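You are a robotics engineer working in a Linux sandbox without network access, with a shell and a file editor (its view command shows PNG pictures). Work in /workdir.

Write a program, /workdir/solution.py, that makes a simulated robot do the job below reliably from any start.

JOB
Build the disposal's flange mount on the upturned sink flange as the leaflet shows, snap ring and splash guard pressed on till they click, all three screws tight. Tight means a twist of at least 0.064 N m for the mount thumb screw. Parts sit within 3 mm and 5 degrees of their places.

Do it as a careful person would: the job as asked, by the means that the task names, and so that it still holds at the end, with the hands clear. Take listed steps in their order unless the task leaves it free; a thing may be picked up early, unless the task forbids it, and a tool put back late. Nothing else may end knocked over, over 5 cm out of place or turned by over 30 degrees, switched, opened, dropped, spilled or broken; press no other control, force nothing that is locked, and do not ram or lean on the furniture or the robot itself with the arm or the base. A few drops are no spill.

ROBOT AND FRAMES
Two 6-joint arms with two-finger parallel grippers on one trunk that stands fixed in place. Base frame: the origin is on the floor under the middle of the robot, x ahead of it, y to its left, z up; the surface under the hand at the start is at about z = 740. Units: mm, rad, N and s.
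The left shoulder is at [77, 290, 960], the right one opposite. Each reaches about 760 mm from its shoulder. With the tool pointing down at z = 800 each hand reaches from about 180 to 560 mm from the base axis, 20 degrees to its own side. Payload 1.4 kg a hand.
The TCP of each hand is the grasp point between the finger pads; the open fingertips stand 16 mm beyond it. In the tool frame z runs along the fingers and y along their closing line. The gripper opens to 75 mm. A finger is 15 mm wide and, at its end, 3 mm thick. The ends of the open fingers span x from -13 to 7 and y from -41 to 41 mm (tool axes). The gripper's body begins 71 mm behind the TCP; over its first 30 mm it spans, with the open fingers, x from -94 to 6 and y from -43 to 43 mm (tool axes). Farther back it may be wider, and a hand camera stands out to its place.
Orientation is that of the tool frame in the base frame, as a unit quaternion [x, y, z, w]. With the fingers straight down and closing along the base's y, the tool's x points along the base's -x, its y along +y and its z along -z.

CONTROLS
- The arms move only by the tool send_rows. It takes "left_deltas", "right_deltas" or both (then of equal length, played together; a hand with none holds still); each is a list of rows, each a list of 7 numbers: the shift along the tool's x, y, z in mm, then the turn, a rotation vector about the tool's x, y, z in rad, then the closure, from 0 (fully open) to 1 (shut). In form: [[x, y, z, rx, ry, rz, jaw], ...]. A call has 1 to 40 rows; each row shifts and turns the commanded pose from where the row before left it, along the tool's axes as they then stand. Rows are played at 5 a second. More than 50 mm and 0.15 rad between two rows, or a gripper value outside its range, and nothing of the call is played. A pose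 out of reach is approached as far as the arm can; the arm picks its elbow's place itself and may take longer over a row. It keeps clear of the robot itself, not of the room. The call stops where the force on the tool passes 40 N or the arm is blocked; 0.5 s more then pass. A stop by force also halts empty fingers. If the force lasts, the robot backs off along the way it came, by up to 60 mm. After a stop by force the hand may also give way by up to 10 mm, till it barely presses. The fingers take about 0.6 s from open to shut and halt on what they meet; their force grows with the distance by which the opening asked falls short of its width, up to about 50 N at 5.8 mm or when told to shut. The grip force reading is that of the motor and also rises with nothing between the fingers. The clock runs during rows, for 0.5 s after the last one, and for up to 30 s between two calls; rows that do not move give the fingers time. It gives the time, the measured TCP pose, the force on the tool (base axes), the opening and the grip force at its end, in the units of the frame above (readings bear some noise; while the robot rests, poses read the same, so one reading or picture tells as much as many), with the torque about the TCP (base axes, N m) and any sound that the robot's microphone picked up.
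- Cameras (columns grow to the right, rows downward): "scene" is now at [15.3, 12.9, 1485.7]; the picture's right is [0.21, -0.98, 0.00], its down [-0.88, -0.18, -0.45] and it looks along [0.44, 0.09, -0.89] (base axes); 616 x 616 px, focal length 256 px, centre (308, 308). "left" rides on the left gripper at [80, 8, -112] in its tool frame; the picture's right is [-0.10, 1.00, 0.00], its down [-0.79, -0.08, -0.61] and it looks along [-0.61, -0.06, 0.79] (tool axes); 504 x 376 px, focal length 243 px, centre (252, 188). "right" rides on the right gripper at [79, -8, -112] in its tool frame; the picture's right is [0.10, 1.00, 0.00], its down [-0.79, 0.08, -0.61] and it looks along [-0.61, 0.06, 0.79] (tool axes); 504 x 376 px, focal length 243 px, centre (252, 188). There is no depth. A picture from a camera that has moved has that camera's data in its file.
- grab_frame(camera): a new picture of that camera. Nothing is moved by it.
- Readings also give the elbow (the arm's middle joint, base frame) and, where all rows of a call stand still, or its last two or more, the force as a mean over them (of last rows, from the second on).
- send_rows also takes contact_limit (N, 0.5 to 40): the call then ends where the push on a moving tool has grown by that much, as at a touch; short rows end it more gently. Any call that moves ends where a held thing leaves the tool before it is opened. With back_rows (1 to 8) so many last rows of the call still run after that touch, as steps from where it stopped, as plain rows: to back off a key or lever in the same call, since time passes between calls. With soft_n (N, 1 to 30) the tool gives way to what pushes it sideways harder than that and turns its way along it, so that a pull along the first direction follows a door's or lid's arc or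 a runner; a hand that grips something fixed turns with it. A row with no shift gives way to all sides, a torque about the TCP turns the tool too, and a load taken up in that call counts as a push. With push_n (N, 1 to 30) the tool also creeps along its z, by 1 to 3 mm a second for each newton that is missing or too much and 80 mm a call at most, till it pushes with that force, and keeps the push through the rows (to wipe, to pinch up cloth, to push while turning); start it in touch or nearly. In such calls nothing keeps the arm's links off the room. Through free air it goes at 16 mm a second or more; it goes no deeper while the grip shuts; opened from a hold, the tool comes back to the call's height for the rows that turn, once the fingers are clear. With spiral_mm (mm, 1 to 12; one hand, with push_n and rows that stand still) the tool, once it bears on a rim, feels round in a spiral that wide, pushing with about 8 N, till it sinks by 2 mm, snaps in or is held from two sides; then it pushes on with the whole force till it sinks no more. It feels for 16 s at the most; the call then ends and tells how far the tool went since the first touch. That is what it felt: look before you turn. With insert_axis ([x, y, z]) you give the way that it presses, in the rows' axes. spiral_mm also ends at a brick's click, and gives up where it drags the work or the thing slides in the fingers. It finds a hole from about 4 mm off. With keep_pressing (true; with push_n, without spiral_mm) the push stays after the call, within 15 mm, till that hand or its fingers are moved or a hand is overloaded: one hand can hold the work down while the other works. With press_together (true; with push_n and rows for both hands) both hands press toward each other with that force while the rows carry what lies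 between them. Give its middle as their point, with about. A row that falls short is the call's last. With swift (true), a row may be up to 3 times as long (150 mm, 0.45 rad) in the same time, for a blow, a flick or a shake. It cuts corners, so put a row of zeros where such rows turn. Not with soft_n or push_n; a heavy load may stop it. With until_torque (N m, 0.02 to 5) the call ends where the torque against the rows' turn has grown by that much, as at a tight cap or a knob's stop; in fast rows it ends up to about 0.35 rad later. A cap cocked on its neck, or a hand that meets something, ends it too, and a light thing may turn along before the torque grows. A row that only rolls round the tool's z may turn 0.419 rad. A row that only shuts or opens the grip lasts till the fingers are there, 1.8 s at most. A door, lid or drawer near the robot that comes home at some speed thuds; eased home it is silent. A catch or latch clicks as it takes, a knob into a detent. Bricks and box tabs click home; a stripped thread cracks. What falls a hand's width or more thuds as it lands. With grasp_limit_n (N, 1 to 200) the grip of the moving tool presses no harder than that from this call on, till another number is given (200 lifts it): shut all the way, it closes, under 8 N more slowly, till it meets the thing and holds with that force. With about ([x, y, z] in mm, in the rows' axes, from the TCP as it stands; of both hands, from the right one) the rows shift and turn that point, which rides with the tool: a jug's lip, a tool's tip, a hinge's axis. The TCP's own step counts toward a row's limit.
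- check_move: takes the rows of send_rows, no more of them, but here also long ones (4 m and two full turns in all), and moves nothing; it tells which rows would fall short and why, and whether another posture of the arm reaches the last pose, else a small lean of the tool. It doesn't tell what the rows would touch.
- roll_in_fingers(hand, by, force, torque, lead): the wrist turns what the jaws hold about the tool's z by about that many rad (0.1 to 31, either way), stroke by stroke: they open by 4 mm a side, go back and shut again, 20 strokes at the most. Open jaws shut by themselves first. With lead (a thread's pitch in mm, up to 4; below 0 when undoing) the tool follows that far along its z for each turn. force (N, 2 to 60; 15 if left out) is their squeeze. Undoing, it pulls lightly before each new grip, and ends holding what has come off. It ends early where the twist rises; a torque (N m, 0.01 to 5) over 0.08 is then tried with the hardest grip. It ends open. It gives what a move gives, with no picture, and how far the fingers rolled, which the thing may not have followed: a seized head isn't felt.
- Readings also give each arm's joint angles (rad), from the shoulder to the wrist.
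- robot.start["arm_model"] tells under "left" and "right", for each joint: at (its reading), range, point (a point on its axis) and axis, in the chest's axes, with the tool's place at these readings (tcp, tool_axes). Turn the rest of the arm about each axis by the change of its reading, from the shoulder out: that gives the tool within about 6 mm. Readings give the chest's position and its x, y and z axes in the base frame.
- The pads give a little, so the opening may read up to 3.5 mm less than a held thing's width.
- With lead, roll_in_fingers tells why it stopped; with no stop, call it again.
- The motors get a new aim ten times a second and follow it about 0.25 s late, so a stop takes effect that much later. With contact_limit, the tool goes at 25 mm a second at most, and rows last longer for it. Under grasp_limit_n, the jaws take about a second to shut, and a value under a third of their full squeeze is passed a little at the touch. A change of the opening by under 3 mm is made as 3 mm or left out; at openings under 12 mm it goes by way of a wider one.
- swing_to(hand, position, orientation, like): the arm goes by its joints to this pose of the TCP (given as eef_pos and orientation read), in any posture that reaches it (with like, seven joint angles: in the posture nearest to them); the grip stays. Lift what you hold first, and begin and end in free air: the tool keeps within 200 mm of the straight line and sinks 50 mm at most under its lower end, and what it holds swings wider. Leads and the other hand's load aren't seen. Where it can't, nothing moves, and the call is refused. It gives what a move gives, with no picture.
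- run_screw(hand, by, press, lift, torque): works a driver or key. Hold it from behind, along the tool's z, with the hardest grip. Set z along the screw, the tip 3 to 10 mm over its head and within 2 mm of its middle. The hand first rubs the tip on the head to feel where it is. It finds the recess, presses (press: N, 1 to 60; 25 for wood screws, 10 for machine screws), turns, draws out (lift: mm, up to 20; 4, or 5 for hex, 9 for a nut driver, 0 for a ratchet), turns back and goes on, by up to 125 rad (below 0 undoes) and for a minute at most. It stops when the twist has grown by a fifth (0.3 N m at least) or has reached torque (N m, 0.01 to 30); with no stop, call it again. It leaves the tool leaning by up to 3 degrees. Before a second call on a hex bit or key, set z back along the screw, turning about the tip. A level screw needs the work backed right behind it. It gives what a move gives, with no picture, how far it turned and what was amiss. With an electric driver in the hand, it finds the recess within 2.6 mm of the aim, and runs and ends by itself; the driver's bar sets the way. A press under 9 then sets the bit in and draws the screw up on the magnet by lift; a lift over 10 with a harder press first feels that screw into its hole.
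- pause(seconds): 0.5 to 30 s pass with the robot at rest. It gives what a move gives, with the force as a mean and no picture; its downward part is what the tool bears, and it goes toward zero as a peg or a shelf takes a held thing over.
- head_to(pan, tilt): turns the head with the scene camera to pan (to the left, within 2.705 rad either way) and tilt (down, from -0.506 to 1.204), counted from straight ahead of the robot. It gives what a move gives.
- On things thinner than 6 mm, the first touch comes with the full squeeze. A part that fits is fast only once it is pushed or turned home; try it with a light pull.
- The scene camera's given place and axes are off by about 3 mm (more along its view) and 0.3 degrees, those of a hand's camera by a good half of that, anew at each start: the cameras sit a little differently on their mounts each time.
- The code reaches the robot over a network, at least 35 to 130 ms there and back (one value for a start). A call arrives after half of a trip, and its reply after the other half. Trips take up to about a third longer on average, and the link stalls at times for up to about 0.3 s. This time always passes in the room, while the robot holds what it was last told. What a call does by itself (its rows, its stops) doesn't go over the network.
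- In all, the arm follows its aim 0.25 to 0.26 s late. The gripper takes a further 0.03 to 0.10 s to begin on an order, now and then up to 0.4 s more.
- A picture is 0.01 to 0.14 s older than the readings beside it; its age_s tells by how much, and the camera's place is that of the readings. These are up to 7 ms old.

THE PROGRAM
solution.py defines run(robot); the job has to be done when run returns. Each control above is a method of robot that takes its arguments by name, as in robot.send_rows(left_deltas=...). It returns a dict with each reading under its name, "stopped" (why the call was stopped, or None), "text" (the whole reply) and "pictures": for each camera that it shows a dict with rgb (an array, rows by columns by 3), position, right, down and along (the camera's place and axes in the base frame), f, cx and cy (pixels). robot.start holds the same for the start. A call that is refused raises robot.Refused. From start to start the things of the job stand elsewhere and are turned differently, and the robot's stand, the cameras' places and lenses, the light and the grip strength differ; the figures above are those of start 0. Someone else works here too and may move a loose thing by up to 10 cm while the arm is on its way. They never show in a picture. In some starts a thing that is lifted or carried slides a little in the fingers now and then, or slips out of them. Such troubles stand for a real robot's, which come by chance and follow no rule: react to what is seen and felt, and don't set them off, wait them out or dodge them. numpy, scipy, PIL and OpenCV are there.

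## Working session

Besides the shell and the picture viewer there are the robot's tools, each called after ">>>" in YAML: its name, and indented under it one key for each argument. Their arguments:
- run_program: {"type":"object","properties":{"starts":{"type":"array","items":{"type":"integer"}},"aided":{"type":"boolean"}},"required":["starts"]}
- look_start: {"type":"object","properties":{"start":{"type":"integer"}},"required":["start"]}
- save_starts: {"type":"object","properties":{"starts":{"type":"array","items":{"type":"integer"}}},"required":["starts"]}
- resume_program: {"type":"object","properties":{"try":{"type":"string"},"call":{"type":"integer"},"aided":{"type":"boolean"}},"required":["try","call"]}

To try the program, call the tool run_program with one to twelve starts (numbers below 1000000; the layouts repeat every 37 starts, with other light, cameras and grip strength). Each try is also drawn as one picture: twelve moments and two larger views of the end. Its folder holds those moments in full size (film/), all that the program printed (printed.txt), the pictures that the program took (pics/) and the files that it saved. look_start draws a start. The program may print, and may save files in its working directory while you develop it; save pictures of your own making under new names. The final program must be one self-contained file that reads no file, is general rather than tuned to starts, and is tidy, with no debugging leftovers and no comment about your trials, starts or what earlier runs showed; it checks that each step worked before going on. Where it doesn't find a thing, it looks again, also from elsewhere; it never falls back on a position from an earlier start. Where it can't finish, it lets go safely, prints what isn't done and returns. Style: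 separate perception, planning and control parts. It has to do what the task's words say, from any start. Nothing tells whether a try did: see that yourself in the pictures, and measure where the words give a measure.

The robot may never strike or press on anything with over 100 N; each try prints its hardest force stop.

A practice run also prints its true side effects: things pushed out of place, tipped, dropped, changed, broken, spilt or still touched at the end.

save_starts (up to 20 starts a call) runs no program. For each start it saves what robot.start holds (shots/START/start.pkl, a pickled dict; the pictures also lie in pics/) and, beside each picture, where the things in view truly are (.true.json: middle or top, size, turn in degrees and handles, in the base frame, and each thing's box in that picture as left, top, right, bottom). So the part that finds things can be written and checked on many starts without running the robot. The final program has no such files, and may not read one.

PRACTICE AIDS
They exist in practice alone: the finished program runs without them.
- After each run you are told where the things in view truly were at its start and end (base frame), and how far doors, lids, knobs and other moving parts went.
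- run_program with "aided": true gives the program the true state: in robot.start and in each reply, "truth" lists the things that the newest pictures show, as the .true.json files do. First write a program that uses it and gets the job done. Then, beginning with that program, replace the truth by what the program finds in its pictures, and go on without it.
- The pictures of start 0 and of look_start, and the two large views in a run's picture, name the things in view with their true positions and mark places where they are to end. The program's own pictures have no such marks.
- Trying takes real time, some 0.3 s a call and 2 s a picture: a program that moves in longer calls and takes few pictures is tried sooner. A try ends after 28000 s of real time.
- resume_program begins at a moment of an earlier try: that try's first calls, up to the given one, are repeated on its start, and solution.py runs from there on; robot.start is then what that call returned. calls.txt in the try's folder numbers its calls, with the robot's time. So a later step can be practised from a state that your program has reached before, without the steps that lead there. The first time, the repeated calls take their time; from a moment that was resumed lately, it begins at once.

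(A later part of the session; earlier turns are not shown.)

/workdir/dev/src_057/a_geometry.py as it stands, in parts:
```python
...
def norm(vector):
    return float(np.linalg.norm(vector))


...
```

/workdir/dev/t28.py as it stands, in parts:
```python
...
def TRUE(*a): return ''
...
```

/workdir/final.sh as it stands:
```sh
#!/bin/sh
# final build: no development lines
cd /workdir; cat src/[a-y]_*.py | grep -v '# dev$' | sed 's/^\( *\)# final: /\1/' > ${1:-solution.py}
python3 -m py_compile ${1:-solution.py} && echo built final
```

```bash
cd /workdir && ./final.sh && grep -n -E "TROUBLE|left the tool|fallen|found mounting|CHECKPOINT" runs/058_start222/out.txt | cut -c1-220 | sed -n 1,70p
```

```text
built final
1:   0 CHECKPOINT look round with the left hand t=0
20:  32 CHECKPOINT look round with the right hand t=56
34:  59       found mounting ring sup 0.68 merit 0.53 [476.7 -167.0 743.1 | yaw 0.0 tilt -0.9,-0.9] TRUE (452 -165 744 y-93 t0)
40:  62       found mounting ring sup 0.70 merit 0.69 [474.3 -167.4 746.2 | yaw 0.0 tilt -0.6,-0.2] TRUE (452 -165 744 y-93 t0)
43:  65       found mounting ring sup 0.70 merit 0.61 [472.3 -168.8 748.2 | yaw 0.0 tilt 0.2,0.5] TRUE (452 -165 744 y-93 t0)
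45:  65 CHECKPOINT find the front of the board t=116
48:  65 CHECKPOINT put on the fiber gasket t=116
85: 125 CHECKPOINT put on the backup ring t=193
128: 195 CHECKPOINT put on the mounting ring t=282
130: 201       found mounting ring sup 0.76 merit 0.75 [472.8 -167.5 745.1 | yaw 0.0 tilt -0.9,-0.2] TRUE (452 -165 744 y-93 t0)
144: 225    [t=321 send_rows {}] ['stopped in row 12 (right hand): the held thing left the tool; the commanded pose is now the measured one']
145: 226 TROUBLE the right hand lost its load swing
156: 245       fallen mounting ring sup 0.47 merit 0.46 [422.6 -23.0 768.5 | yaw 0.9 tilt -2.4,-28.3] TRUE (402 -28 763 y-118 t31)
157: 245       fallen mounting ring sup 0.47 merit 0.46 [422.8 -22.2 769.5 | yaw 0.6 tilt -2.6,-28.4] TRUE (402 -28 763 y-118 t31)
158: 248       fallen mounting ring sup 0.55 merit 0.53 [419.2 -25.9 765.3 | yaw 0.3 tilt -1.2,-28.7] TRUE (402 -28 763 y-118 t31)
159: 248       fallen mounting ring sup 0.55 merit 0.53 [419.8 -26.3 764.6 | yaw 0.3 tilt -1.3,-28.9] TRUE (402 -28 763 y-118 t31)
160: 251       fallen mounting ring sup 0.33 merit 0.31 [416.2 -4.0 779.0 | yaw 0.6 tilt -2.7,-21.9] TRUE (402 -28 763 y-118 t31)
161: 251       fallen mounting ring sup 0.32 merit 0.31 [413.2 8.0 791.8 | yaw 0.5 tilt -2.6,-23.3] TRUE (402 -28 763 y-118 t31)
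163: 255       fallen mounting ring sup 0.46 merit 0.44 [417.6 -23.9 765.9 | yaw 0.4 tilt -1.2,-28.8] TRUE (402 -28 763 y-118 t31)
164: 255       fallen mounting ring sup 0.45 merit 0.44 [417.8 -23.9 765.8 | yaw 0.2 tilt -1.1,-28.7] TRUE (402 -28 763 y-118 t31)
166: 323 TROUBLE the mounting ring was not found fetch
177: 340       fallen mounting ring sup 0.37 merit 0.37 [416.8 -18.0 773.6 | yaw 0.6 tilt -3.3,-28.9] TRUE (402 -28 763 y-118 t31)
178: 340       fallen mounting ring sup 0.36 merit 0.34 [413.6 0.1 783.6 | yaw 0.4 tilt -2.0,-22.5] TRUE (402 -28 763 y-118 t31)
179: 343       fallen mounting ring sup 0.44 merit 0.43 [417.9 -24.0 765.3 | yaw 0.5 tilt -1.3,-29.1] TRUE (402 -28 763 y-118 t31)
180: 343       fallen mounting ring sup 0.44 merit 0.43 [420.3 -26.4 762.5 | yaw 0.3 tilt -1.6,-28.8] TRUE (402 -28 763 y-118 t31)
181: 349       fallen mounting ring sup 0.49 merit 0.48 [421.9 -23.8 767.2 | yaw 0.6 tilt -1.6,-28.2] TRUE (402 -28 763 y-118 t31)
182: 349       fallen mounting ring sup 0.49 merit 0.48 [422.1 -23.0 768.4 | yaw 0.6 tilt -1.8,-28.3] TRUE (402 -28 763 y-118 t31)
183: 352       fallen mounting ring sup 0.45 merit 0.44 [420.1 -27.4 763.5 | yaw 0.4 tilt -1.9,-28.3] TRUE (402 -28 763 y-118 t31)
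184: 352       fallen mounting ring sup 0.45 merit 0.44 [420.2 -28.1 763.2 | yaw 0.8 tilt -2.3,-28.9] TRUE (402 -28 763 y-118 t31)
187: 418 TROUBLE the mounting ring was not found fetch
198: 438       fallen mounting ring sup 0.48 merit 0.47 [422.2 -25.1 766.7 | yaw 0.7 tilt -1.9,-28.2] TRUE (402 -28 763 y-118 t31)
199: 438       fallen mounting ring sup 0.48 merit 0.47 [422.6 -23.1 769.7 | yaw 0.7 tilt -1.9,-28.4] TRUE (402 -28 763 y-118 t31)
200: 441       fallen mounting ring sup 0.49 merit 0.47 [421.0 -27.6 762.3 | yaw 0.4 tilt -1.8,-28.2] TRUE (402 -28 763 y-118 t31)
201: 441       fallen mounting ring sup 0.48 merit 0.47 [421.5 -27.2 762.2 | yaw 0.2 tilt -1.1,-27.5] TRUE (402 -28 763 y-118 t31)
202: 444       fallen mounting ring sup 0.58 merit 0.56 [424.1 -25.9 760.0 | yaw 4.4 tilt -2.0,-27.1] TRUE (402 -28 763 y-118 t31)
203: 444       fallen mounting ring sup 0.59 merit 0.49 [423.9 -25.9 760.5 | yaw 0.4 tilt -1.7,-27.1] TRUE (402 -28 763 y-118 t31)
204: 447       fallen mounting ring sup 0.44 merit 0.43 [425.4 -16.6 778.1 | yaw 0.9 tilt -2.4,-29.0] TRUE (402 -28 763 y-118 t31)
205: 447       fallen mounting ring sup 0.44 merit 0.43 [425.6 -15.3 779.7 | yaw 0.9 tilt -2.5,-29.3] TRUE (402 -28 763 y-118 t31)
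206: 511 TROUBLE the mounting ring was not found fetch
217: 528       fallen mounting ring sup 0.45 merit 0.44 [416.6 -22.4 773.1 | yaw 0.7 tilt -1.9,-29.6] TRUE (402 -28 763 y-118 t31)
218: 528       fallen mounting ring sup 0.45 merit 0.44 [418.7 -26.0 765.8 | yaw 0.3 tilt -1.4,-28.4] TRUE (402 -28 763 y-118 t31)
219: 531       fallen mounting ring sup 0.61 merit 0.49 [425.6 -25.6 757.8 | yaw 0.4 tilt -1.2,-26.2] TRUE (402 -28 763 y-118 t31)
220: 531       fallen mounting ring sup 0.61 merit 0.49 [425.9 -25.5 757.3 | yaw 0.2 tilt -1.2,-26.0] TRUE (402 -28 763 y-118 t31)
221: 534       fallen mounting ring sup 0.45 merit 0.44 [422.1 -24.2 768.2 | yaw 0.2 tilt -1.2,-28.4] TRUE (402 -28 763 y-118 t31)
222: 534       fallen mounting ring sup 0.45 merit 0.44 [423.9 -20.0 773.6 | yaw 0.5 tilt -1.4,-29.0] TRUE (402 -28 763 y-118 t31)
223: 537       fallen mounting ring sup 0.55 merit 0.53 [418.8 -26.3 766.2 | yaw 0.3 tilt -0.7,-28.7] TRUE (402 -28 763 y-118 t31)
224: 537       fallen mounting ring sup 0.54 merit 0.53 [418.8 -26.3 766.2 | yaw 0.2 tilt -0.8,-28.7] TRUE (402 -28 763 y-118 t31)
225: 540       fallen mounting ring sup 0.39 merit 0.39 [415.6 -17.3 774.5 | yaw 1.2 tilt -3.7,-29.2] TRUE (402 -28 763 y-118 t31)
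226: 540       fallen mounting ring sup 0.34 merit 0.33 [415.1 -1.1 782.4 | yaw 0.5 tilt -2.5,-22.2] TRUE (402 -28 763 y-118 t31)
229: 606 TROUBLE the mounting ring was not found fetch
240: 623       fallen mounting ring sup 0.58 merit 0.57 [423.6 -26.0 760.6 | yaw 4.4 tilt -1.8,-27.3] TRUE (402 -28 763 y-118 t31)
241: 623       fallen mounting ring sup 0.59 merit 0.50 [423.3 -26.2 761.2 | yaw 0.8 tilt -2.2,-27.7] TRUE (402 -28 763 y-118 t31)
242: 626       fallen mounting ring sup 0.47 merit 0.46 [423.3 -22.2 770.7 | yaw 0.8 tilt -2.1,-28.5] TRUE (402 -28 763 y-118 t31)
243: 626       fallen mounting ring sup 0.46 merit 0.45 [426.0 -15.4 779.7 | yaw 0.7 tilt -1.8,-29.5] TRUE (402 -28 763 y-118 t31)
244: 629       fallen mounting ring sup 0.55 merit 0.53 [418.8 -26.5 765.4 | yaw 0.4 tilt -1.1,-28.9] TRUE (402 -28 763 y-118 t31)
245: 629       fallen mounting ring sup 0.55 merit 0.53 [419.1 -26.6 765.1 | yaw 0.2 tilt -1.1,-28.9] TRUE (402 -28 763 y-118 t31)
246: 632       fallen mounting ring sup 0.37 merit 0.37 [417.1 -17.5 774.3 | yaw 0.8 tilt -2.8,-29.0] TRUE (402 -28 763 y-118 t31)
247: 632       fallen mounting ring sup 0.30 merit 0.28 [425.3 -17.8 762.5 | yaw -1.2 tilt 0.4,-17.4] TRUE (402 -28 763 y-118 t31)
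248: 635       fallen mounting ring sup 0.47 merit 0.46 [417.3 -23.7 766.2 | yaw 0.5 tilt -1.4,-28.9] TRUE (402 -28 763 y-118 t31)
249: 635       fallen mounting ring sup 0.45 merit 0.43 [419.3 -25.7 763.9 | yaw 0.5 tilt -1.5,-28.8] TRUE (402 -28 763 y-118 t31)
251: 699 TROUBLE the mounting ring was not found fetch
262: 716       fallen mounting ring sup 0.54 merit 0.52 [419.6 -26.6 765.7 | yaw 0.4 tilt -1.1,-28.7] TRUE (402 -28 763 y-118 t31)
263: 716       fallen mounting ring sup 0.54 merit 0.52 [420.4 -26.9 764.7 | yaw 0.3 tilt -1.4,-28.6] TRUE (402 -28 763 y-118 t31)
264: 719       fallen mounting ring sup 0.35 merit 0.33 [413.4 7.7 791.6 | yaw 0.5 tilt -2.4,-23.3] TRUE (402 -28 763 y-118 t31)
265: 719       fallen mounting ring sup 0.35 merit 0.33 [414.7 -1.5 781.9 | yaw 0.4 tilt -2.1,-22.2] TRUE (402 -28 763 y-118 t31)
266: 722       fallen mounting ring sup 0.45 merit 0.44 [417.7 -23.9 765.9 | yaw 0.3 tilt -1.5,-28.9] TRUE (402 -28 763 y-118 t31)
267: 722       fallen mounting ring sup 0.45 merit 0.44 [418.5 -24.9 764.8 | yaw 0.4 tilt -1.8,-28.9] TRUE (402 -28 763 y-118 t31)
268: 728       fallen mounting ring sup 0.49 merit 0.48 [420.5 -25.4 766.9 | yaw 0.6 tilt -1.8,-28.3] TRUE (402 -28 763 y-118 t31)
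269: 728       fallen mounting ring sup 0.49 merit 0.48 [420.5 -24.8 767.8 | yaw 0.6 tilt -1.7,-28.3] TRUE (402 -28 763 y-118 t31)
271: 793 TROUBLE the mounting ring was not found fetch
```

```bash
cd /workdir && awk '/CHECKPOINT press on the snap/{p=1} p' runs/058_start231/out.txt | grep -E "TROUBLE|left the tool|fallen|found snap|CHECKPOINT|profile|plan|gripped" | cut -c1-200 | sed -n 1,70p; cat dev/vm.py
```

```text
 287 CHECKPOINT press on the snap ring t=438
 291       found snap ring sup 0.89 merit 0.89 [355.1 -138.1 753.3 | yaw 0.0 tilt -1.5,0.7] TRUE (367 -139 752 y86 t1)
 291       profile 87 peak 0.55 rival 0.06
 291    plan right 2.5864851537924833 [47.6 0.0 22.0 | yaw 0.0 tilt -0.0,-0.0] turned False
 306    gripped 12.7
 311    [t=470 send_rows {}] ['stopped in row 4 (right hand): the held thing left the tool; the commanded pose is now the measured one']
 312 TROUBLE the right hand lost its load move
 325       fallen snap ring sup 0.94 merit 0.94 [384.2 -143.1 755.2 | yaw -1.5 tilt 1.2,12.0] TRUE (395 -146 744 y-77 t168)
 325       fallen snap ring sup 0.94 merit 0.94 [384.1 -143.1 755.3 | yaw -0.1 tilt 1.1,11.8] TRUE (395 -146 744 y-77 t168)
 325       profile 95 peak 0.00 rival 0.00
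 328       fallen snap ring sup 0.94 merit 0.94 [384.1 -145.3 756.1 | yaw 0.1 tilt 1.5,11.9] TRUE (395 -146 744 y-77 t168)
 328       fallen snap ring sup 0.94 merit 0.94 [384.1 -145.4 756.2 | yaw 0.1 tilt 1.5,11.9] TRUE (395 -146 744 y-77 t168)
 328       profile 180 peak 0.00 rival -0.14
 331       fallen snap ring sup 0.92 merit 0.92 [383.2 -143.7 755.6 | yaw 0.0 tilt 1.4,12.2] TRUE (395 -146 744 y-77 t168)
 331       fallen snap ring sup 0.92 merit 0.92 [383.1 -143.7 755.6 | yaw 0.1 tilt 1.4,12.2] TRUE (395 -146 744 y-77 t168)
 331       profile 134 peak -0.32 rival -0.39
 334       fallen snap ring sup 0.92 merit 0.92 [382.3 -144.6 756.3 | yaw 0.1 tilt 1.6,12.1] TRUE (395 -146 744 y-77 t168)
 334       fallen snap ring sup 0.92 merit 0.92 [382.3 -144.6 756.4 | yaw 0.2 tilt 1.6,12.1] TRUE (395 -146 744 y-77 t168)
 334       profile 136 peak -0.41 rival -0.45
 338       fallen snap ring sup 0.80 merit 0.80 [383.8 -143.0 753.6 | yaw 0.5 tilt 2.6,11.8] TRUE (395 -146 744 y-77 t168)
 338       fallen snap ring sup 0.78 merit 0.78 [384.1 -144.2 755.5 | yaw 0.2 tilt 1.7,11.8] TRUE (395 -146 744 y-77 t168)
 338       profile 0 peak -0.10 rival -0.10
 341       fallen snap ring sup 0.83 merit 0.83 [384.9 -143.8 755.6 | yaw 0.0 tilt 2.5,11.2] TRUE (395 -146 744 y-77 t168)
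 341       fallen snap ring sup 0.82 merit 0.82 [384.9 -143.9 755.5 | yaw 0.2 tilt 2.5,11.3] TRUE (395 -146 744 y-77 t168)
 341       profile 64 peak -0.10 rival -0.10
 344       fallen snap ring sup 0.92 merit 0.92 [383.9 -143.8 754.9 | yaw 1.1 tilt 1.7,11.7] TRUE (395 -146 744 y-77 t168)
 344       fallen snap ring sup 0.92 merit 0.92 [383.9 -143.8 754.9 | yaw 0.9 tilt 1.7,11.7] TRUE (395 -146 744 y-77 t168)
 344       profile 162 peak -0.10 rival -0.10
 347       fallen snap ring sup 0.93 merit 0.93 [383.4 -144.5 755.9 | yaw -0.0 tilt 1.7,11.9] TRUE (395 -146 744 y-77 t168)
 347       fallen snap ring sup 0.93 merit 0.93 [383.3 -144.6 756.0 | yaw -1.4 tilt 1.7,11.9] TRUE (395 -146 744 y-77 t168)
 347       profile 151 peak -0.10 rival -0.10
 350       fallen snap ring sup 0.91 merit 0.91 [384.8 -144.4 754.9 | yaw 0.9 tilt 1.7,11.7] TRUE (395 -146 744 y-77 t168)
 350       fallen snap ring sup 0.91 merit 0.91 [384.9 -144.4 755.0 | yaw 0.3 tilt 1.7,11.7] TRUE (395 -146 744 y-77 t168)
 350       profile 207 peak -0.10 rival -0.10
 367       found snap ring sup 0.94 merit 0.94 [384.6 -145.4 756.7 | yaw -0.0 tilt 1.5,11.9] TRUE (395 -146 744 y-77 t168)
 370       found snap ring sup 0.95 merit 0.95 [385.3 -144.8 754.9 | yaw -0.0 tilt 1.6,11.5] TRUE (395 -146 744 y-77 t168)
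 376       found snap ring sup 0.92 merit 0.92 [384.1 -143.2 755.3 | yaw 0.0 tilt 1.2,12.0] TRUE (395 -146 744 y-77 t168)
 376       profile 87 peak 0.00 rival 0.00
 382       found snap ring sup 0.92 merit 0.92 [382.8 -143.6 755.5 | yaw -0.0 tilt 1.4,12.2] TRUE (395 -146 744 y-77 t168)
 382       profile 117 peak 0.00 rival -0.03
 388       found snap ring sup 0.57 merit 0.57 [383.5 -142.5 746.5 | yaw 0.0 tilt 1.3,4.5] TRUE (395 -146 744 y-77 t168)
 388       profile 235 peak -0.11 rival -0.28
 391       found snap ring sup 0.84 merit 0.84 [385.0 -144.0 755.4 | yaw -0.0 tilt 2.2,11.4] TRUE (395 -146 744 y-77 t168)
 391       profile 235 peak -0.38 rival -0.41
 394       found snap ring sup 0.93 merit 0.93 [384.2 -143.6 755.0 | yaw 0.0 tilt 1.7,11.6] TRUE (395 -146 744 y-77 t168)
 394       profile 162 peak -0.10 rival -0.10
 397       found snap ring sup 0.93 merit 0.93 [383.5 -144.1 755.9 | yaw 0.0 tilt 1.6,11.8] TRUE (395 -146 744 y-77 t168)
 397       profile 151 peak -0.10 rival -0.10
 400       found snap ring sup 0.92 merit 0.92 [385.0 -144.5 754.7 | yaw -0.0 tilt 1.8,11.6] TRUE (395 -146 744 y-77 t168)
 400       profile 208 peak -0.10 rival -0.10
 406       found snap ring sup 0.95 merit 0.84 [389.9 -143.5 752.5 | yaw 0.0 tilt 0.0,11.9] TRUE (395 -146 744 y-77 t168)
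 417       found snap ring sup 0.92 merit 0.92 [384.4 -143.4 754.8 | yaw -0.0 tilt 1.2,12.2] TRUE (395 -146 744 y-77 t168)
 417       profile 87 peak 0.00 rival 0.00
 423       found snap ring sup 0.92 merit 0.92 [383.3 -143.5 755.3 | yaw 0.0 tilt 1.2,12.1] TRUE (395 -146 744 y-77 t168)
 423       profile 116 peak 0.00 rival -0.03
 430       found snap ring sup 0.56 merit 0.56 [383.1 -142.4 746.7 | yaw 0.0 tilt 1.2,4.6] TRUE (395 -146 744 y-77 t168)
 430       profile 237 peak -0.12 rival -0.31
 433       found snap ring sup 0.84 merit 0.84 [384.8 -143.8 755.8 | yaw -0.0 tilt 2.2,11.4] TRUE (395 -146 744 y-77 t168)
 433       profile 236 peak -0.37 rival -0.43
 436       found snap ring sup 0.93 merit 0.93 [384.3 -143.5 754.7 | yaw 0.0 tilt 1.5,11.5] TRUE (395 -146 744 y-77 t168)
 436       profile 163 peak -0.10 rival -0.10
 439       found snap ring sup 0.93 merit 0.93 [383.8 -144.1 756.0 | yaw -0.0 tilt 1.5,11.8] TRUE (395 -146 744 y-77 t168)
 439       profile 151 peak -0.10 rival -0.10
 442       found snap ring sup 0.94 merit 0.94 [385.1 -144.4 754.8 | yaw -0.0 tilt 1.8,11.7] TRUE (395 -146 744 y-77 t168)
 442       profile 208 peak -0.10 rival -0.10
 445       found snap ring sup 0.97 merit 0.95 [385.1 -144.3 754.3 | yaw -0.0 tilt 0.4,11.5] TRUE (395 -146 744 y-77 t168)
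 448       found snap ring sup 0.86 merit 0.86 [385.2 -143.3 754.7 | yaw 0.0 tilt 2.4,12.3] TRUE (395 -146 744 y-77 t168)
 454       found snap ring sup 0.92 merit 0.92 [384.3 -143.3 755.0 | yaw 0.0 tilt 1.3,12.1] TRUE (395 -146 744 y-77 t168)
 454       profile 88 peak 0.00 rival 0.00
 460       found snap ring sup 0.93 merit 0.93 [382.9 -143.5 755.5 | yaw 0.0 tilt 1.4,12.2] TRUE (395 -146 744 y-77 t168)
"""vm.py cols mode(f=full, c=crop, r=raw full, z=raw crop) RUN sel... [RUN sel...]; sel = n | a:b | tag"""
exec(open('/workdir/dev/lib.py').read())
cols, mode = int(sys.argv[1]), sys.argv[2]; ims, labels = [], []
for a in sys.argv[3:]:
    if '_start' in a:
        run = a; S = shown(run); ns = sorted(int(f[-8:-4]) for f in glob.glob(rundir(run) + '/p[0-9]*.pkl')); continue
    if ':' in a: lo, hi = map(int, a.split(':')); sel = [n for n in ns if lo <= n <= hi]
    elif a.isdigit(): sel = [max(n for n in ns if n <= int(a))]
    else: sel = sorted({n for n, tag, _ in S if a in tag})
    for n in sel:
        d = kept(run, n); mine = [(t, i) for m, t, i in S if m == n]; items = {}
        for t, i in mine:
            for k, (s, T) in enumerate(i): items[(id(s), *(np.round(T[:2, 3] / 30) if s in (SCREW, SCREW_IN_SLEEVE) else ()))] = (s, T)
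        W = min(1000, 2000 // cols)
        im = overlay(d['view'], d['rgb'], list(items.values()), 3 if mode in 'cz' else 2, mode in 'cz', W, dot=0 if mode in 'rz' else 14) if mode != 'r' else cv2.resize(d['rgb'], None, fx=W / 504, fy=W / 504, interpolation=cv2.INTER_CUBIC)
        if mode == 'z':
            import itertools as _i
            px = np.vstack([np.zeros((0, 2))] + [d['view'].expect(s, T)[1] for s, T in items.values() if s is not BOARD or len(items) == 1]); im = d['rgb']
            if len(px): a_ = np.maximum(px.min(0) - 20, 0).astype(int); b_ = (px.max(0) + 20).astype(int); im = im[a_[1]:b_[1], a_[0]:b_[0]]
            k = W / max(im.shape[:2]); im = cv2.resize(im, None, fx=k, fy=k, interpolation=cv2.INTER_CUBIC)
        if mode in 'fr': im = im[:int(im.shape[0] * .8)]
        ims.append(im); labels.append('%s %d %s' % (run.split('_')[-1], n, mine[-1][0] if mine else ''))
sheet(ims, cols, labels=labels)
```

```bash
cd /workdir && awk '/CHECKPOINT put in screw 2/{p=1} p' runs/058_start228/out.txt | grep -v -E "settle|sway" | cut -c1-230 | sed -n 1,75p
```

```text
 566 CHECKPOINT put in screw 2 t=860
 566    pull [0. 0. 0.]
 566    lug 90.0 turn 110.0
 566    ring to go 110.0
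 572       board sup 0.95 merit 0.78 [427.9 60.6 739.8 | yaw -97.2 tilt -0.2,0.4] TRUE (428 73 740 y-96 t0)
 572       lugs sup 0.69 key 0.69 rival 0.23 n 1 [-0.4 0.4 40.0 | yaw 111.6 tilt 0.0,0.0] TRUE (0 1 40 y-9 t0)
 583       track sup 0.91 share 0.51 key 0.99 [427.7 62.4 740.2 | yaw -97.3 tilt -0.2,0.2] TRUE (428 73 740 y-96 t0)
 583       lugs sup 0.61 key 0.60 rival 0.23 n 12 [-0.9 0.4 40.0 | yaw 134.2 tilt -0.0,-0.0] TRUE (-0 2 40 y14 t0)
 583    pushed: short 47.7 lead 8.4 fingers -174.9 [-1.3  1.5 -0.4]
 586       track sup 0.91 share 0.53 key 0.98 [427.8 62.4 740.4 | yaw -97.3 tilt -0.1,0.2] TRUE (428 73 740 y-96 t0)
 586       lugs sup 0.68 key 0.68 rival 0.23 n 16 [-0.9 0.3 40.0 | yaw 134.1 tilt -0.0,-0.0] TRUE (-0 2 40 y14 t0)
 586    pushed: short 47.8 lead 16.4 fingers -162.7 [-2.   1.1 -0.2]
 589       track sup 0.92 share 0.53 key 0.99 [427.4 62.6 740.2 | yaw -97.3 tilt -0.1,0.3] TRUE (428 73 740 y-96 t0)
 589       lugs sup 0.23 key 0.20 rival 0.23 n 17 [-0.4 0.7 40.0 | yaw 142.7 tilt 0.0,0.0] TRUE (-0 2 40 y14 t0)
 589    pushed: short -18.7 lead 24.4 fingers -154.0 [ 0.   0.1 -0.1]
 593       board sup 0.91 merit 0.77 [428.8 62.9 740.5 | yaw -97.2 tilt -0.2,0.2] TRUE (428 73 740 y-96 t0)
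 593       lugs sup 0.25 key 0.20 rival 0.23 n 17 [-0.9 -0.3 40.0 | yaw -104.2 tilt -0.0,0.0] TRUE (-0 2 40 y14 t0)
 593    ring to go 21.3
 599       board sup 0.90 merit 0.73 [427.9 62.0 739.2 | yaw -97.5 tilt -0.2,0.3] TRUE (428 73 740 y-96 t0)
 599       lugs sup 0.34 key 0.31 rival 0.23 n 17 [0.1 0.8 40.0 | yaw -104.9 tilt -0.0,-0.0] TRUE (-0 2 40 y14 t0)
 607       track sup 0.92 share 0.53 key 0.97 [427.6 62.9 740.3 | yaw -97.4 tilt -0.1,0.2] TRUE (428 73 740 y-96 t0)
 607       lugs sup 0.30 key 0.25 rival 0.23 n 17 [-0.3 0.8 40.1 | yaw -105.2 tilt -0.0,-0.0] TRUE (-0 2 40 y14 t0)
 607    pushed: short -1.1 lead 8.4 fingers -144.6 [-1.4  2.2 -0.7]
 611       board sup 0.90 merit 0.76 [428.1 63.1 740.0 | yaw -97.3 tilt -0.3,0.1] TRUE (428 73 740 y-96 t0)
 611       lugs sup 0.36 key 0.29 rival 0.23 n 17 [-0.6 1.1 40.1 | yaw -105.7 tilt -0.0,-0.0] TRUE (-0 2 40 y14 t0)
 611    ring to go 1.1
 618       found thumb screw sup 0.87 merit 0.87 [341.7 -301.9 748.0 | yaw -0.0 tilt 0.4,-0.0] TRUE (408 21 782 y9 t0) (344 -288 748 y-91 t0) (394 -289 748 y-91 t0)
 618    plan right 0.1 [-0.0 0.4 52.2 | yaw -90.0 tilt -0.0,9.9] turned False
 623       refit thumb screw sup 0.87 first 0.87 share 1.00 [342.7 -302.1 746.8 | yaw -0.0 tilt 0.3,0.1] TRUE (408 21 782 y9 t0) (344 -288 748 y-91 t0) (394 -289 748 y-91 t0)
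 626       refit thumb screw sup 0.84 first 0.84 share 1.00 [343.0 -303.0 747.3 | yaw -0.0 tilt 0.2,0.3] TRUE (408 21 782 y9 t0) (344 -288 748 y-91 t0) (394 -289 748 y-91 t0)
 632       refit thumb screw sup 0.86 first 0.86 share 1.00 [342.9 -301.5 746.3 | yaw -0.0 tilt 0.2,-0.0] TRUE (408 21 782 y9 t0) (344 -288 748 y-91 t0) (394 -289 748 y-91 t0)
 632    before grip miss [-2.02 -0.2  -0.24]
 638       refit thumb screw sup 0.85 first 0.85 share 1.00 [342.7 -301.2 746.8 | yaw -0.0 tilt 0.3,0.2] TRUE (408 21 782 y9 t0) (344 -288 748 y-91 t0) (394 -289 748 y-91 t0)
 638    before grip miss [-0.55 -0.03  0.69]
 639    gripped 18.4
 643       held thumb screw open 18.4 sup 0.82 slid [ 0.2   0.3   0.11 -0.54  0.21  0.  ] TRUE (54 -14 42 y105 t0)
 643    goal 225.0 0.0
 648       held thumb screw open 18.4 sup 0.68 slid [-0.71 -0.22  0.28  0.6  -0.89 -0.  ] TRUE (54 -14 42 y105 t0) (35 -47 82 y84 t1)
 648       board sup 0.89 merit 0.88 [427.4 62.3 739.5 | yaw -96.8 tilt 0.1,-0.2] TRUE (428 73 740 y-96 t0)
 648       lugs sup 0.50 key 0.47 rival 0.23 n 17 [-0.9 0.2 40.0 | yaw -105.7 tilt 0.0,-0.0] TRUE (-0 2 40 y14 t0)
 648    goal 195.0 0.0
 652       held thumb screw open 18.4 sup 0.74 slid [ 0.6  -0.05  0.47  0.19  0.8  -0.  ] TRUE (54 -14 42 y105 t0) (68 -29 172 y87 t2)
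 652       board sup 0.90 merit 0.90 [428.0 61.6 740.3 | yaw -96.8 tilt 0.4,0.0] TRUE (428 73 740 y-96 t0)
 652       lugs sup 0.55 key 0.47 rival 0.23 n 17 [-0.6 0.2 40.1 | yaw -106.0 tilt 0.0,-0.0] TRUE (-0 2 40 y14 t0)
 652    goal 195.0 0.0
 652    goal 195.0 0.0
 656       held thumb screw open 18.4 sup 0.62 slid [-0.57  0.11  0.71  0.52 -0.71  0.  ] TRUE (54 -14 42 y105 t0) (57 -13 92 y87 t0)
 656       board sup 0.94 merit 0.93 [428.0 62.3 739.4 | yaw -96.8 tilt 0.1,-0.1] TRUE (428 73 740 y-96 t0)
 656       lugs sup 0.50 key 0.39 rival 0.23 n 17 [-0.4 0.2 40.1 | yaw -105.7 tilt 0.0,0.0] TRUE (-0 2 40 y14 t0)
 666       held thumb screw open 18.4 sup 0.65 slid [-0.54 -0.07  0.76  0.61 -0.69 -0.  ] TRUE (54 -14 42 y105 t0) (56 -12 92 y88 t2)
 666       track sup 0.94 share 0.72 key 0.98 [427.8 62.9 736.7 | yaw -96.9 tilt 0.2,-0.0] TRUE (428 73 740 y-96 t0)
 666       lugs sup 0.49 key 0.39 rival 0.23 n 17 [-0.3 0.2 40.1 | yaw -105.6 tilt 0.0,0.0] TRUE (-1 1 40 y14 t0)
 666    over [-1.0 -2.8 90.4 | yaw 0.1 tilt -1.1,1.0] f [ 0.9 -1.1 17.7]
 676       held thumb screw open 18.4 sup 0.63 slid [-0.22  0.14  0.3   1.41 -0.24 -0.  ] TRUE (54 -14 42 y105 t0) (53 -11 92 y87 t2)
 676       track sup 0.94 share 0.72 key 0.98 [427.5 62.5 736.0 | yaw -96.8 tilt 0.3,0.1] TRUE (428 73 740 y-96 t0)
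 676       lugs sup 0.46 key 0.34 rival 0.23 n 17 [-0.4 0.2 40.1 | yaw -105.5 tilt 0.0,0.0] TRUE (-1 1 40 y14 t0)
 676    over [1.4 -3.2 91.1 | yaw -0.2 tilt -0.9,0.8] f [-0.1 -2.2 16.8]
 686       held thumb screw open 18.4 sup 0.66 slid [-0.16  0.35  0.51  0.64 -0.14 -0.  ] TRUE (54 -14 42 y105 t0) (52 -11 92 y88 t3)
 686       track sup 0.94 share 0.72 key 0.99 [427.4 62.5 736.0 | yaw -96.8 tilt 0.3,0.1] TRUE (428 73 740 y-96 t0)
 686       lugs sup 0.48 key 0.34 rival 0.23 n 17 [-0.4 0.1 40.1 | yaw -105.7 tilt 0.0,0.0] TRUE (-1 1 40 y14 t0)
 686    over [3.3 -4.3 90.9 | yaw 0.9 tilt -2.6,1.2] f [ 0.1 -2.1 17.2]
 696       held thumb screw open 18.4 sup 0.66 slid [ 0.2   0.31  0.43  0.33  0.33 -0.  ] TRUE (54 -14 42 y105 t0) (50 -11 92 y87 t3)
 696       track sup 0.95 share 0.73 key 0.99 [427.5 62.4 735.9 | yaw -96.8 tilt 0.4,0.1] TRUE (428 73 740 y-96 t0)
 696       lugs sup 0.49 key 0.39 rival 0.23 n 17 [-0.5 0.1 40.1 | yaw -105.5 tilt 0.0,0.0] TRUE (-1 1 40 y14 t0)
 696    over [4.6 -4.4 90.9 | yaw 0.1 tilt -2.6,1.1] f [-0.3 -2.1 15.7]
 699       held thumb screw open 18.4 sup 0.65 slid [ 0.07  0.11  0.41  1.14  0.14 -0.  ] TRUE (54 -14 42 y105 t0) (50 -11 92 y87 t4)
 699       track sup 0.95 share 0.72 key 0.99 [427.3 62.7 735.1 | yaw -96.7 tilt 0.4,0.2] TRUE (428 73 740 y-96 t0)
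 699       lugs sup 0.46 key 0.36 rival 0.23 n 17 [-0.4 0.1 40.1 | yaw -105.3 tilt 0.0,0.0] TRUE (-1 1 40 y14 t0)
 699    over [5.2 -4.8 90.8 | yaw -0.3 tilt -2.1,2.4] f [-2.2 -3.3 21.1]
 710       held thumb screw open 18.4 sup 0.55 slid [ 0.67  1.53  0.18 -1.09  0.88  0.  ] TRUE (54 -14 42 y105 t0) (48 -10 92 y88 t4)
 710       track sup 0.94 share 0.69 key 0.99 [427.2 62.2 735.9 | yaw -96.8 tilt 0.4,0.2] TRUE (428 73 740 y-96 t0)
 710       lugs sup 0.45 key 0.34 rival 0.23 n 17 [-0.3 0.1 40.1 | yaw -105.6 tilt 0.0,0.0] TRUE (-1 1 40 y14 t0)
 710    over [8.7 -4.2 91.3 | yaw 0.9 tilt -5.2,1.0] f [-0.4 -0.6 17.9]
 720       held thumb screw open 18.4 sup 0.62 slid [ 0.09  3.01  0.11 -2.1   0.17  0.  ] TRUE (54 -14 42 y105 t0) (47 -10 92 y87 t3)
 720       track sup 0.95 share 0.70 key 0.99 [427.4 61.9 735.9 | yaw -96.8 tilt 0.3,0.1] TRUE (428 73 740 y-96 t0)
```

```bash
cd /workdir && sed -n '/CHECKPOINT put in screw 2/,/ 593 /p' runs/058_start228/out.txt | cut -c1-200 | head -20; python3 dev/vm.py 3 f 058_start228 572 583 586 589 593 648
```

```text
 566 CHECKPOINT put in screw 2 t=860
 566    pull [0. 0. 0.]
 566    lug 90.0 turn 110.0
 566    ring to go 110.0
 572       board sup 0.95 merit 0.78 [427.9 60.6 739.8 | yaw -97.2 tilt -0.2,0.4] TRUE (428 73 740 y-96 t0)
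 572       lugs sup 0.69 key 0.69 rival 0.23 n 1 [-0.4 0.4 40.0 | yaw 111.6 tilt 0.0,0.0] TRUE (0 1 40 y-9 t0)
 574       settle 0 miss [-1.46  1.22 -2.43] f [0.6 0.3 0. ] sag [-0.71 -0.47 -7.03  4.02 -1.73 -2.15]
 576       settle 1 miss [ 1.81 -1.76  1.63] f [ 0.  -0.3  0.7] sag [-0.64 -1.91 -1.65  2.12 -1.14 -2.63]
 578       settle 2 miss [-0.84  1.85 -0.53] f [-0.4 -0.1  0.4] sag [-0.    0.49 -6.49  4.41 -1.02  0.2 ]
 583       track sup 0.91 share 0.51 key 0.99 [427.7 62.4 740.2 | yaw -97.3 tilt -0.2,0.2] TRUE (428 73 740 y-96 t0)
 583       lugs sup 0.61 key 0.60 rival 0.23 n 12 [-0.9 0.4 40.0 | yaw 134.2 tilt -0.0,-0.0] TRUE (-0 2 40 y14 t0)
 583    pushed: short 47.7 lead 8.4 fingers -174.9 [-1.3  1.5 -0.4]
 586       track sup 0.91 share 0.53 key 0.98 [427.8 62.4 740.4 | yaw -97.3 tilt -0.1,0.2] TRUE (428 73 740 y-96 t0)
 586       lugs sup 0.68 key 0.68 rival 0.23 n 16 [-0.9 0.3 40.0 | yaw 134.1 tilt -0.0,-0.0] TRUE (-0 2 40 y14 t0)
 586    pushed: short 47.8 lead 16.4 fingers -162.7 [-2.   1.1 -0.2]
 589       track sup 0.92 share 0.53 key 0.99 [427.4 62.6 740.2 | yaw -97.3 tilt -0.1,0.3] TRUE (428 73 740 y-96 t0)
 589       lugs sup 0.23 key 0.20 rival 0.23 n 17 [-0.4 0.7 40.0 | yaw 142.7 tilt 0.0,0.0] TRUE (-0 2 40 y14 t0)
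 589    pushed: short -18.7 lead 24.4 fingers -154.0 [ 0.   0.1 -0.1]
 593       board sup 0.91 merit 0.77 [428.8 62.9 740.5 | yaw -97.2 tilt -0.2,0.2] TRUE (428 73 740 y-96 t0)
```

View /workdir/m.png

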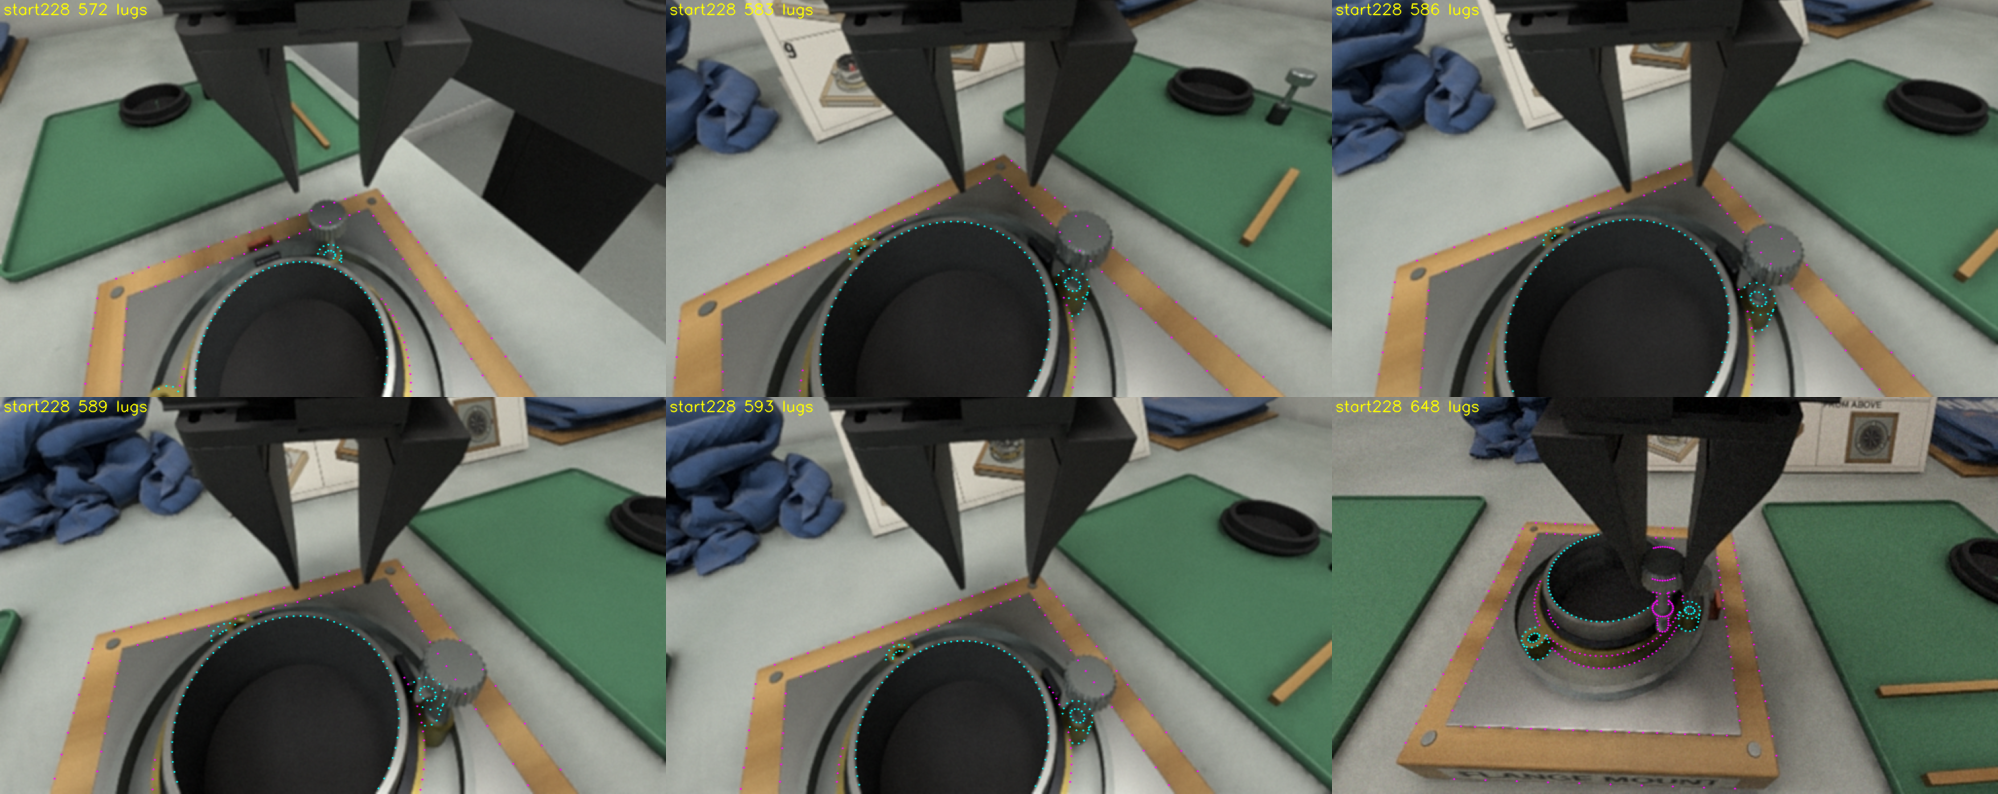

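```bash
cd /workdir && echo flips; grep -l -E " t(9[0-9]|1[0-9][0-9])\)" runs/0[3-5]*/out.txt | tr '\n' ' '; echo; cat > dev/s13.py <<'EOF'
import re,glob,numpy as np,collections
R=collections.defaultdict(list)
for f in sorted(glob.glob('runs/0[45][0-9]_*/out.txt')):
    if f<'runs/049': continue
    last=None
    for l in open(f):
        m=re.match(r' *(\d+) +fallen (.*) sup (\S+) merit (\S+) \[(\S+) (\S+) (\S+) .*tilt (\S+),(\S+)\] ?(?:TRUE \((\S+) (\S+) (\S+) y\S+ t(\d+))?',l)
        if m and m[1]!=last:
            last=m[1]; p=np.array([m[5],m[6],m[7]],float)
            t=np.array([m[10],m[11],m[12]],float) if m[10] else None
            ok=t is not None and np.linalg.norm((p-t)[:2])<32
            R[f.split('/')[1],m[2]].append((float(m[4]),ok,int(m[13]) if m[13] else -1))
for k,v in R.items(): print(*k,'tilt',max(x[2] for x in v),'true',[x[0] for x in v if x[1]][:8],'false',sorted([x[0] for x in v if not x[1]])[::-1][:5])
EOF
python3 dev/s13.py; python3 dev/vm.py 4 c 058_start222 245 248 251 255 340 343 349 444
```

```text
flips
runs/040_start1/out.txt runs/058_start228/out.txt runs/058_start231/out.txt 
049_start16 fiber gasket tilt 27 true [0.78, 0.66] false []
049_start16 backup ring tilt 18 true [0.93, 0.94] false []
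049_start16 mounting ring tilt 26 true [0.7, 0.47, 0.67] false []
049_start21 fiber gasket tilt 33 true [0.79, 0.81] false []
049_start21 backup ring tilt 26 true [0.69, 0.69] false []
049_start21 mounting ring tilt 27 true [0.32, 0.59, 0.35, 0.6, 0.32, 0.61, 0.66] false [0.53, 0.41]
049_start21 splash guard tilt 1 true [0.78, 0.78] false []
049_start35 fiber gasket tilt 32 true [0.51, 0.73, 0.49, 0.68] false []
049_start35 backup ring tilt 25 true [0.61, 0.53, 0.65, 0.61] false [1.0, 1.0, 1.0, 0.8, 0.77]
049_start35 mounting ring tilt 27 true [0.69, 0.64] false []
049_start7 fiber gasket tilt 18 true [0.81, 0.84] false []
049_start7 backup ring tilt 29 true [0.94] false []
049_start7 mounting ring tilt 31 true [0.3, 0.44, 0.49, 0.54, 0.56, 0.62] false []
049_start7 splash guard tilt 1 true [0.79] false []
050_start16 fiber gasket tilt 26 true [0.69, 0.84] false []
050_start16 backup ring tilt 29 true [0.88, 0.89, 0.87] false []
050_start16 mounting ring tilt 30 true [0.64, 0.68] false []
050_start16 snap ring tilt 32 true [0.8, 0.43, 0.66, 0.54, 0.77] false []
050_start16 splash guard tilt 22 true [0.54, 0.79] false []
050_start21 fiber gasket tilt 27 true [0.85, 0.77] false []
050_start21 backup ring tilt 25 true [0.72, 0.59, 0.78, 0.82] false []
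050_start21 snap ring tilt 25 true [0.65, 0.7, 0.42, 0.66, 0.5, 0.66] false []
050_start21 splash guard tilt 0 true [0.81, 0.79] false []
050_start28 fiber gasket tilt 20 true [0.74] false []
050_start28 backup ring tilt 26 true [0.8, 0.82] false []
050_start28 mounting ring tilt 18 true [0.65, 0.57, 0.64] false []
050_start28 splash guard tilt 7 true [0.79, 0.81] false []
050_start30 fiber gasket tilt 30 true [0.78, 0.75] false []
050_start30 backup ring tilt 29 true [0.5, 0.5, 0.43, 0.53, 0.51, 0.47, 0.49, 0.84] false [0.49, 0.42, 0.3]
050_start30 mounting ring tilt 29 true [0.71, 0.64] false []
050_start30 snap ring tilt 17 true [0.74, 0.83] false []
050_start30 splash guard tilt 19 true [0.77, 0.83] false []
050_start33 fiber gasket tilt 31 true [0.62, 0.76] false []
050_start33 backup ring tilt 27 true [0.87, 0.96, 0.84, 0.89] false []
050_start33 mounting ring tilt 31 true [0.66, 0.31, 0.67] false []
050_start35 fiber gasket tilt 27 true [0.78, 0.83] false []
050_start35 backup ring tilt 29 true [0.91, 0.62] false []
050_start35 snap ring tilt 25 true [0.56, 0.8, 0.66, 0.7] false [0.33, 0.33]
050_start35 splash guard tilt 34 true [0.5, 0.7, 0.43, 0.45, 0.7, 0.44, 0.47, 0.7] false []
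050_start7 fiber gasket tilt 31 true [0.88, 0.82] false []
050_start7 backup ring tilt 27 true [0.72] false []
050_start8 fiber gasket tilt 14 true [0.68, 0.83, 0.65] false []
050_start8 backup ring tilt 23 true [0.75, 0.72] false []
050_start8 mounting ring tilt 32 true [0.71, 0.74] false []
050_start8 snap ring tilt 33 true [0.39, 0.79, 0.33, 0.38, 0.68] false []
050_start8 splash guard tilt 8 true [0.84, 0.85] false []
051_start106 fiber gasket tilt 1 true [0.81] false []
051_start110 mounting ring tilt 4 true [0.61, 0.75] false []
058_start222 mounting ring tilt 31 true [0.46, 0.53, 0.31, 0.44, 0.37, 0.43, 0.48, 0.44] false [0.33]
058_start223 fiber gasket tilt 1 true [0.83, 0.84] false []
058_start223 snap ring tilt 1 true [0.94] false []
058_start228 thumb screw tilt 0 true [] false [0.92, 0.91, 0.9, 0.89, 0.89]
058_start231 snap ring tilt 168 true [0.94, 0.94, 0.92, 0.92, 0.8, 0.83, 0.92, 0.93] false []
```

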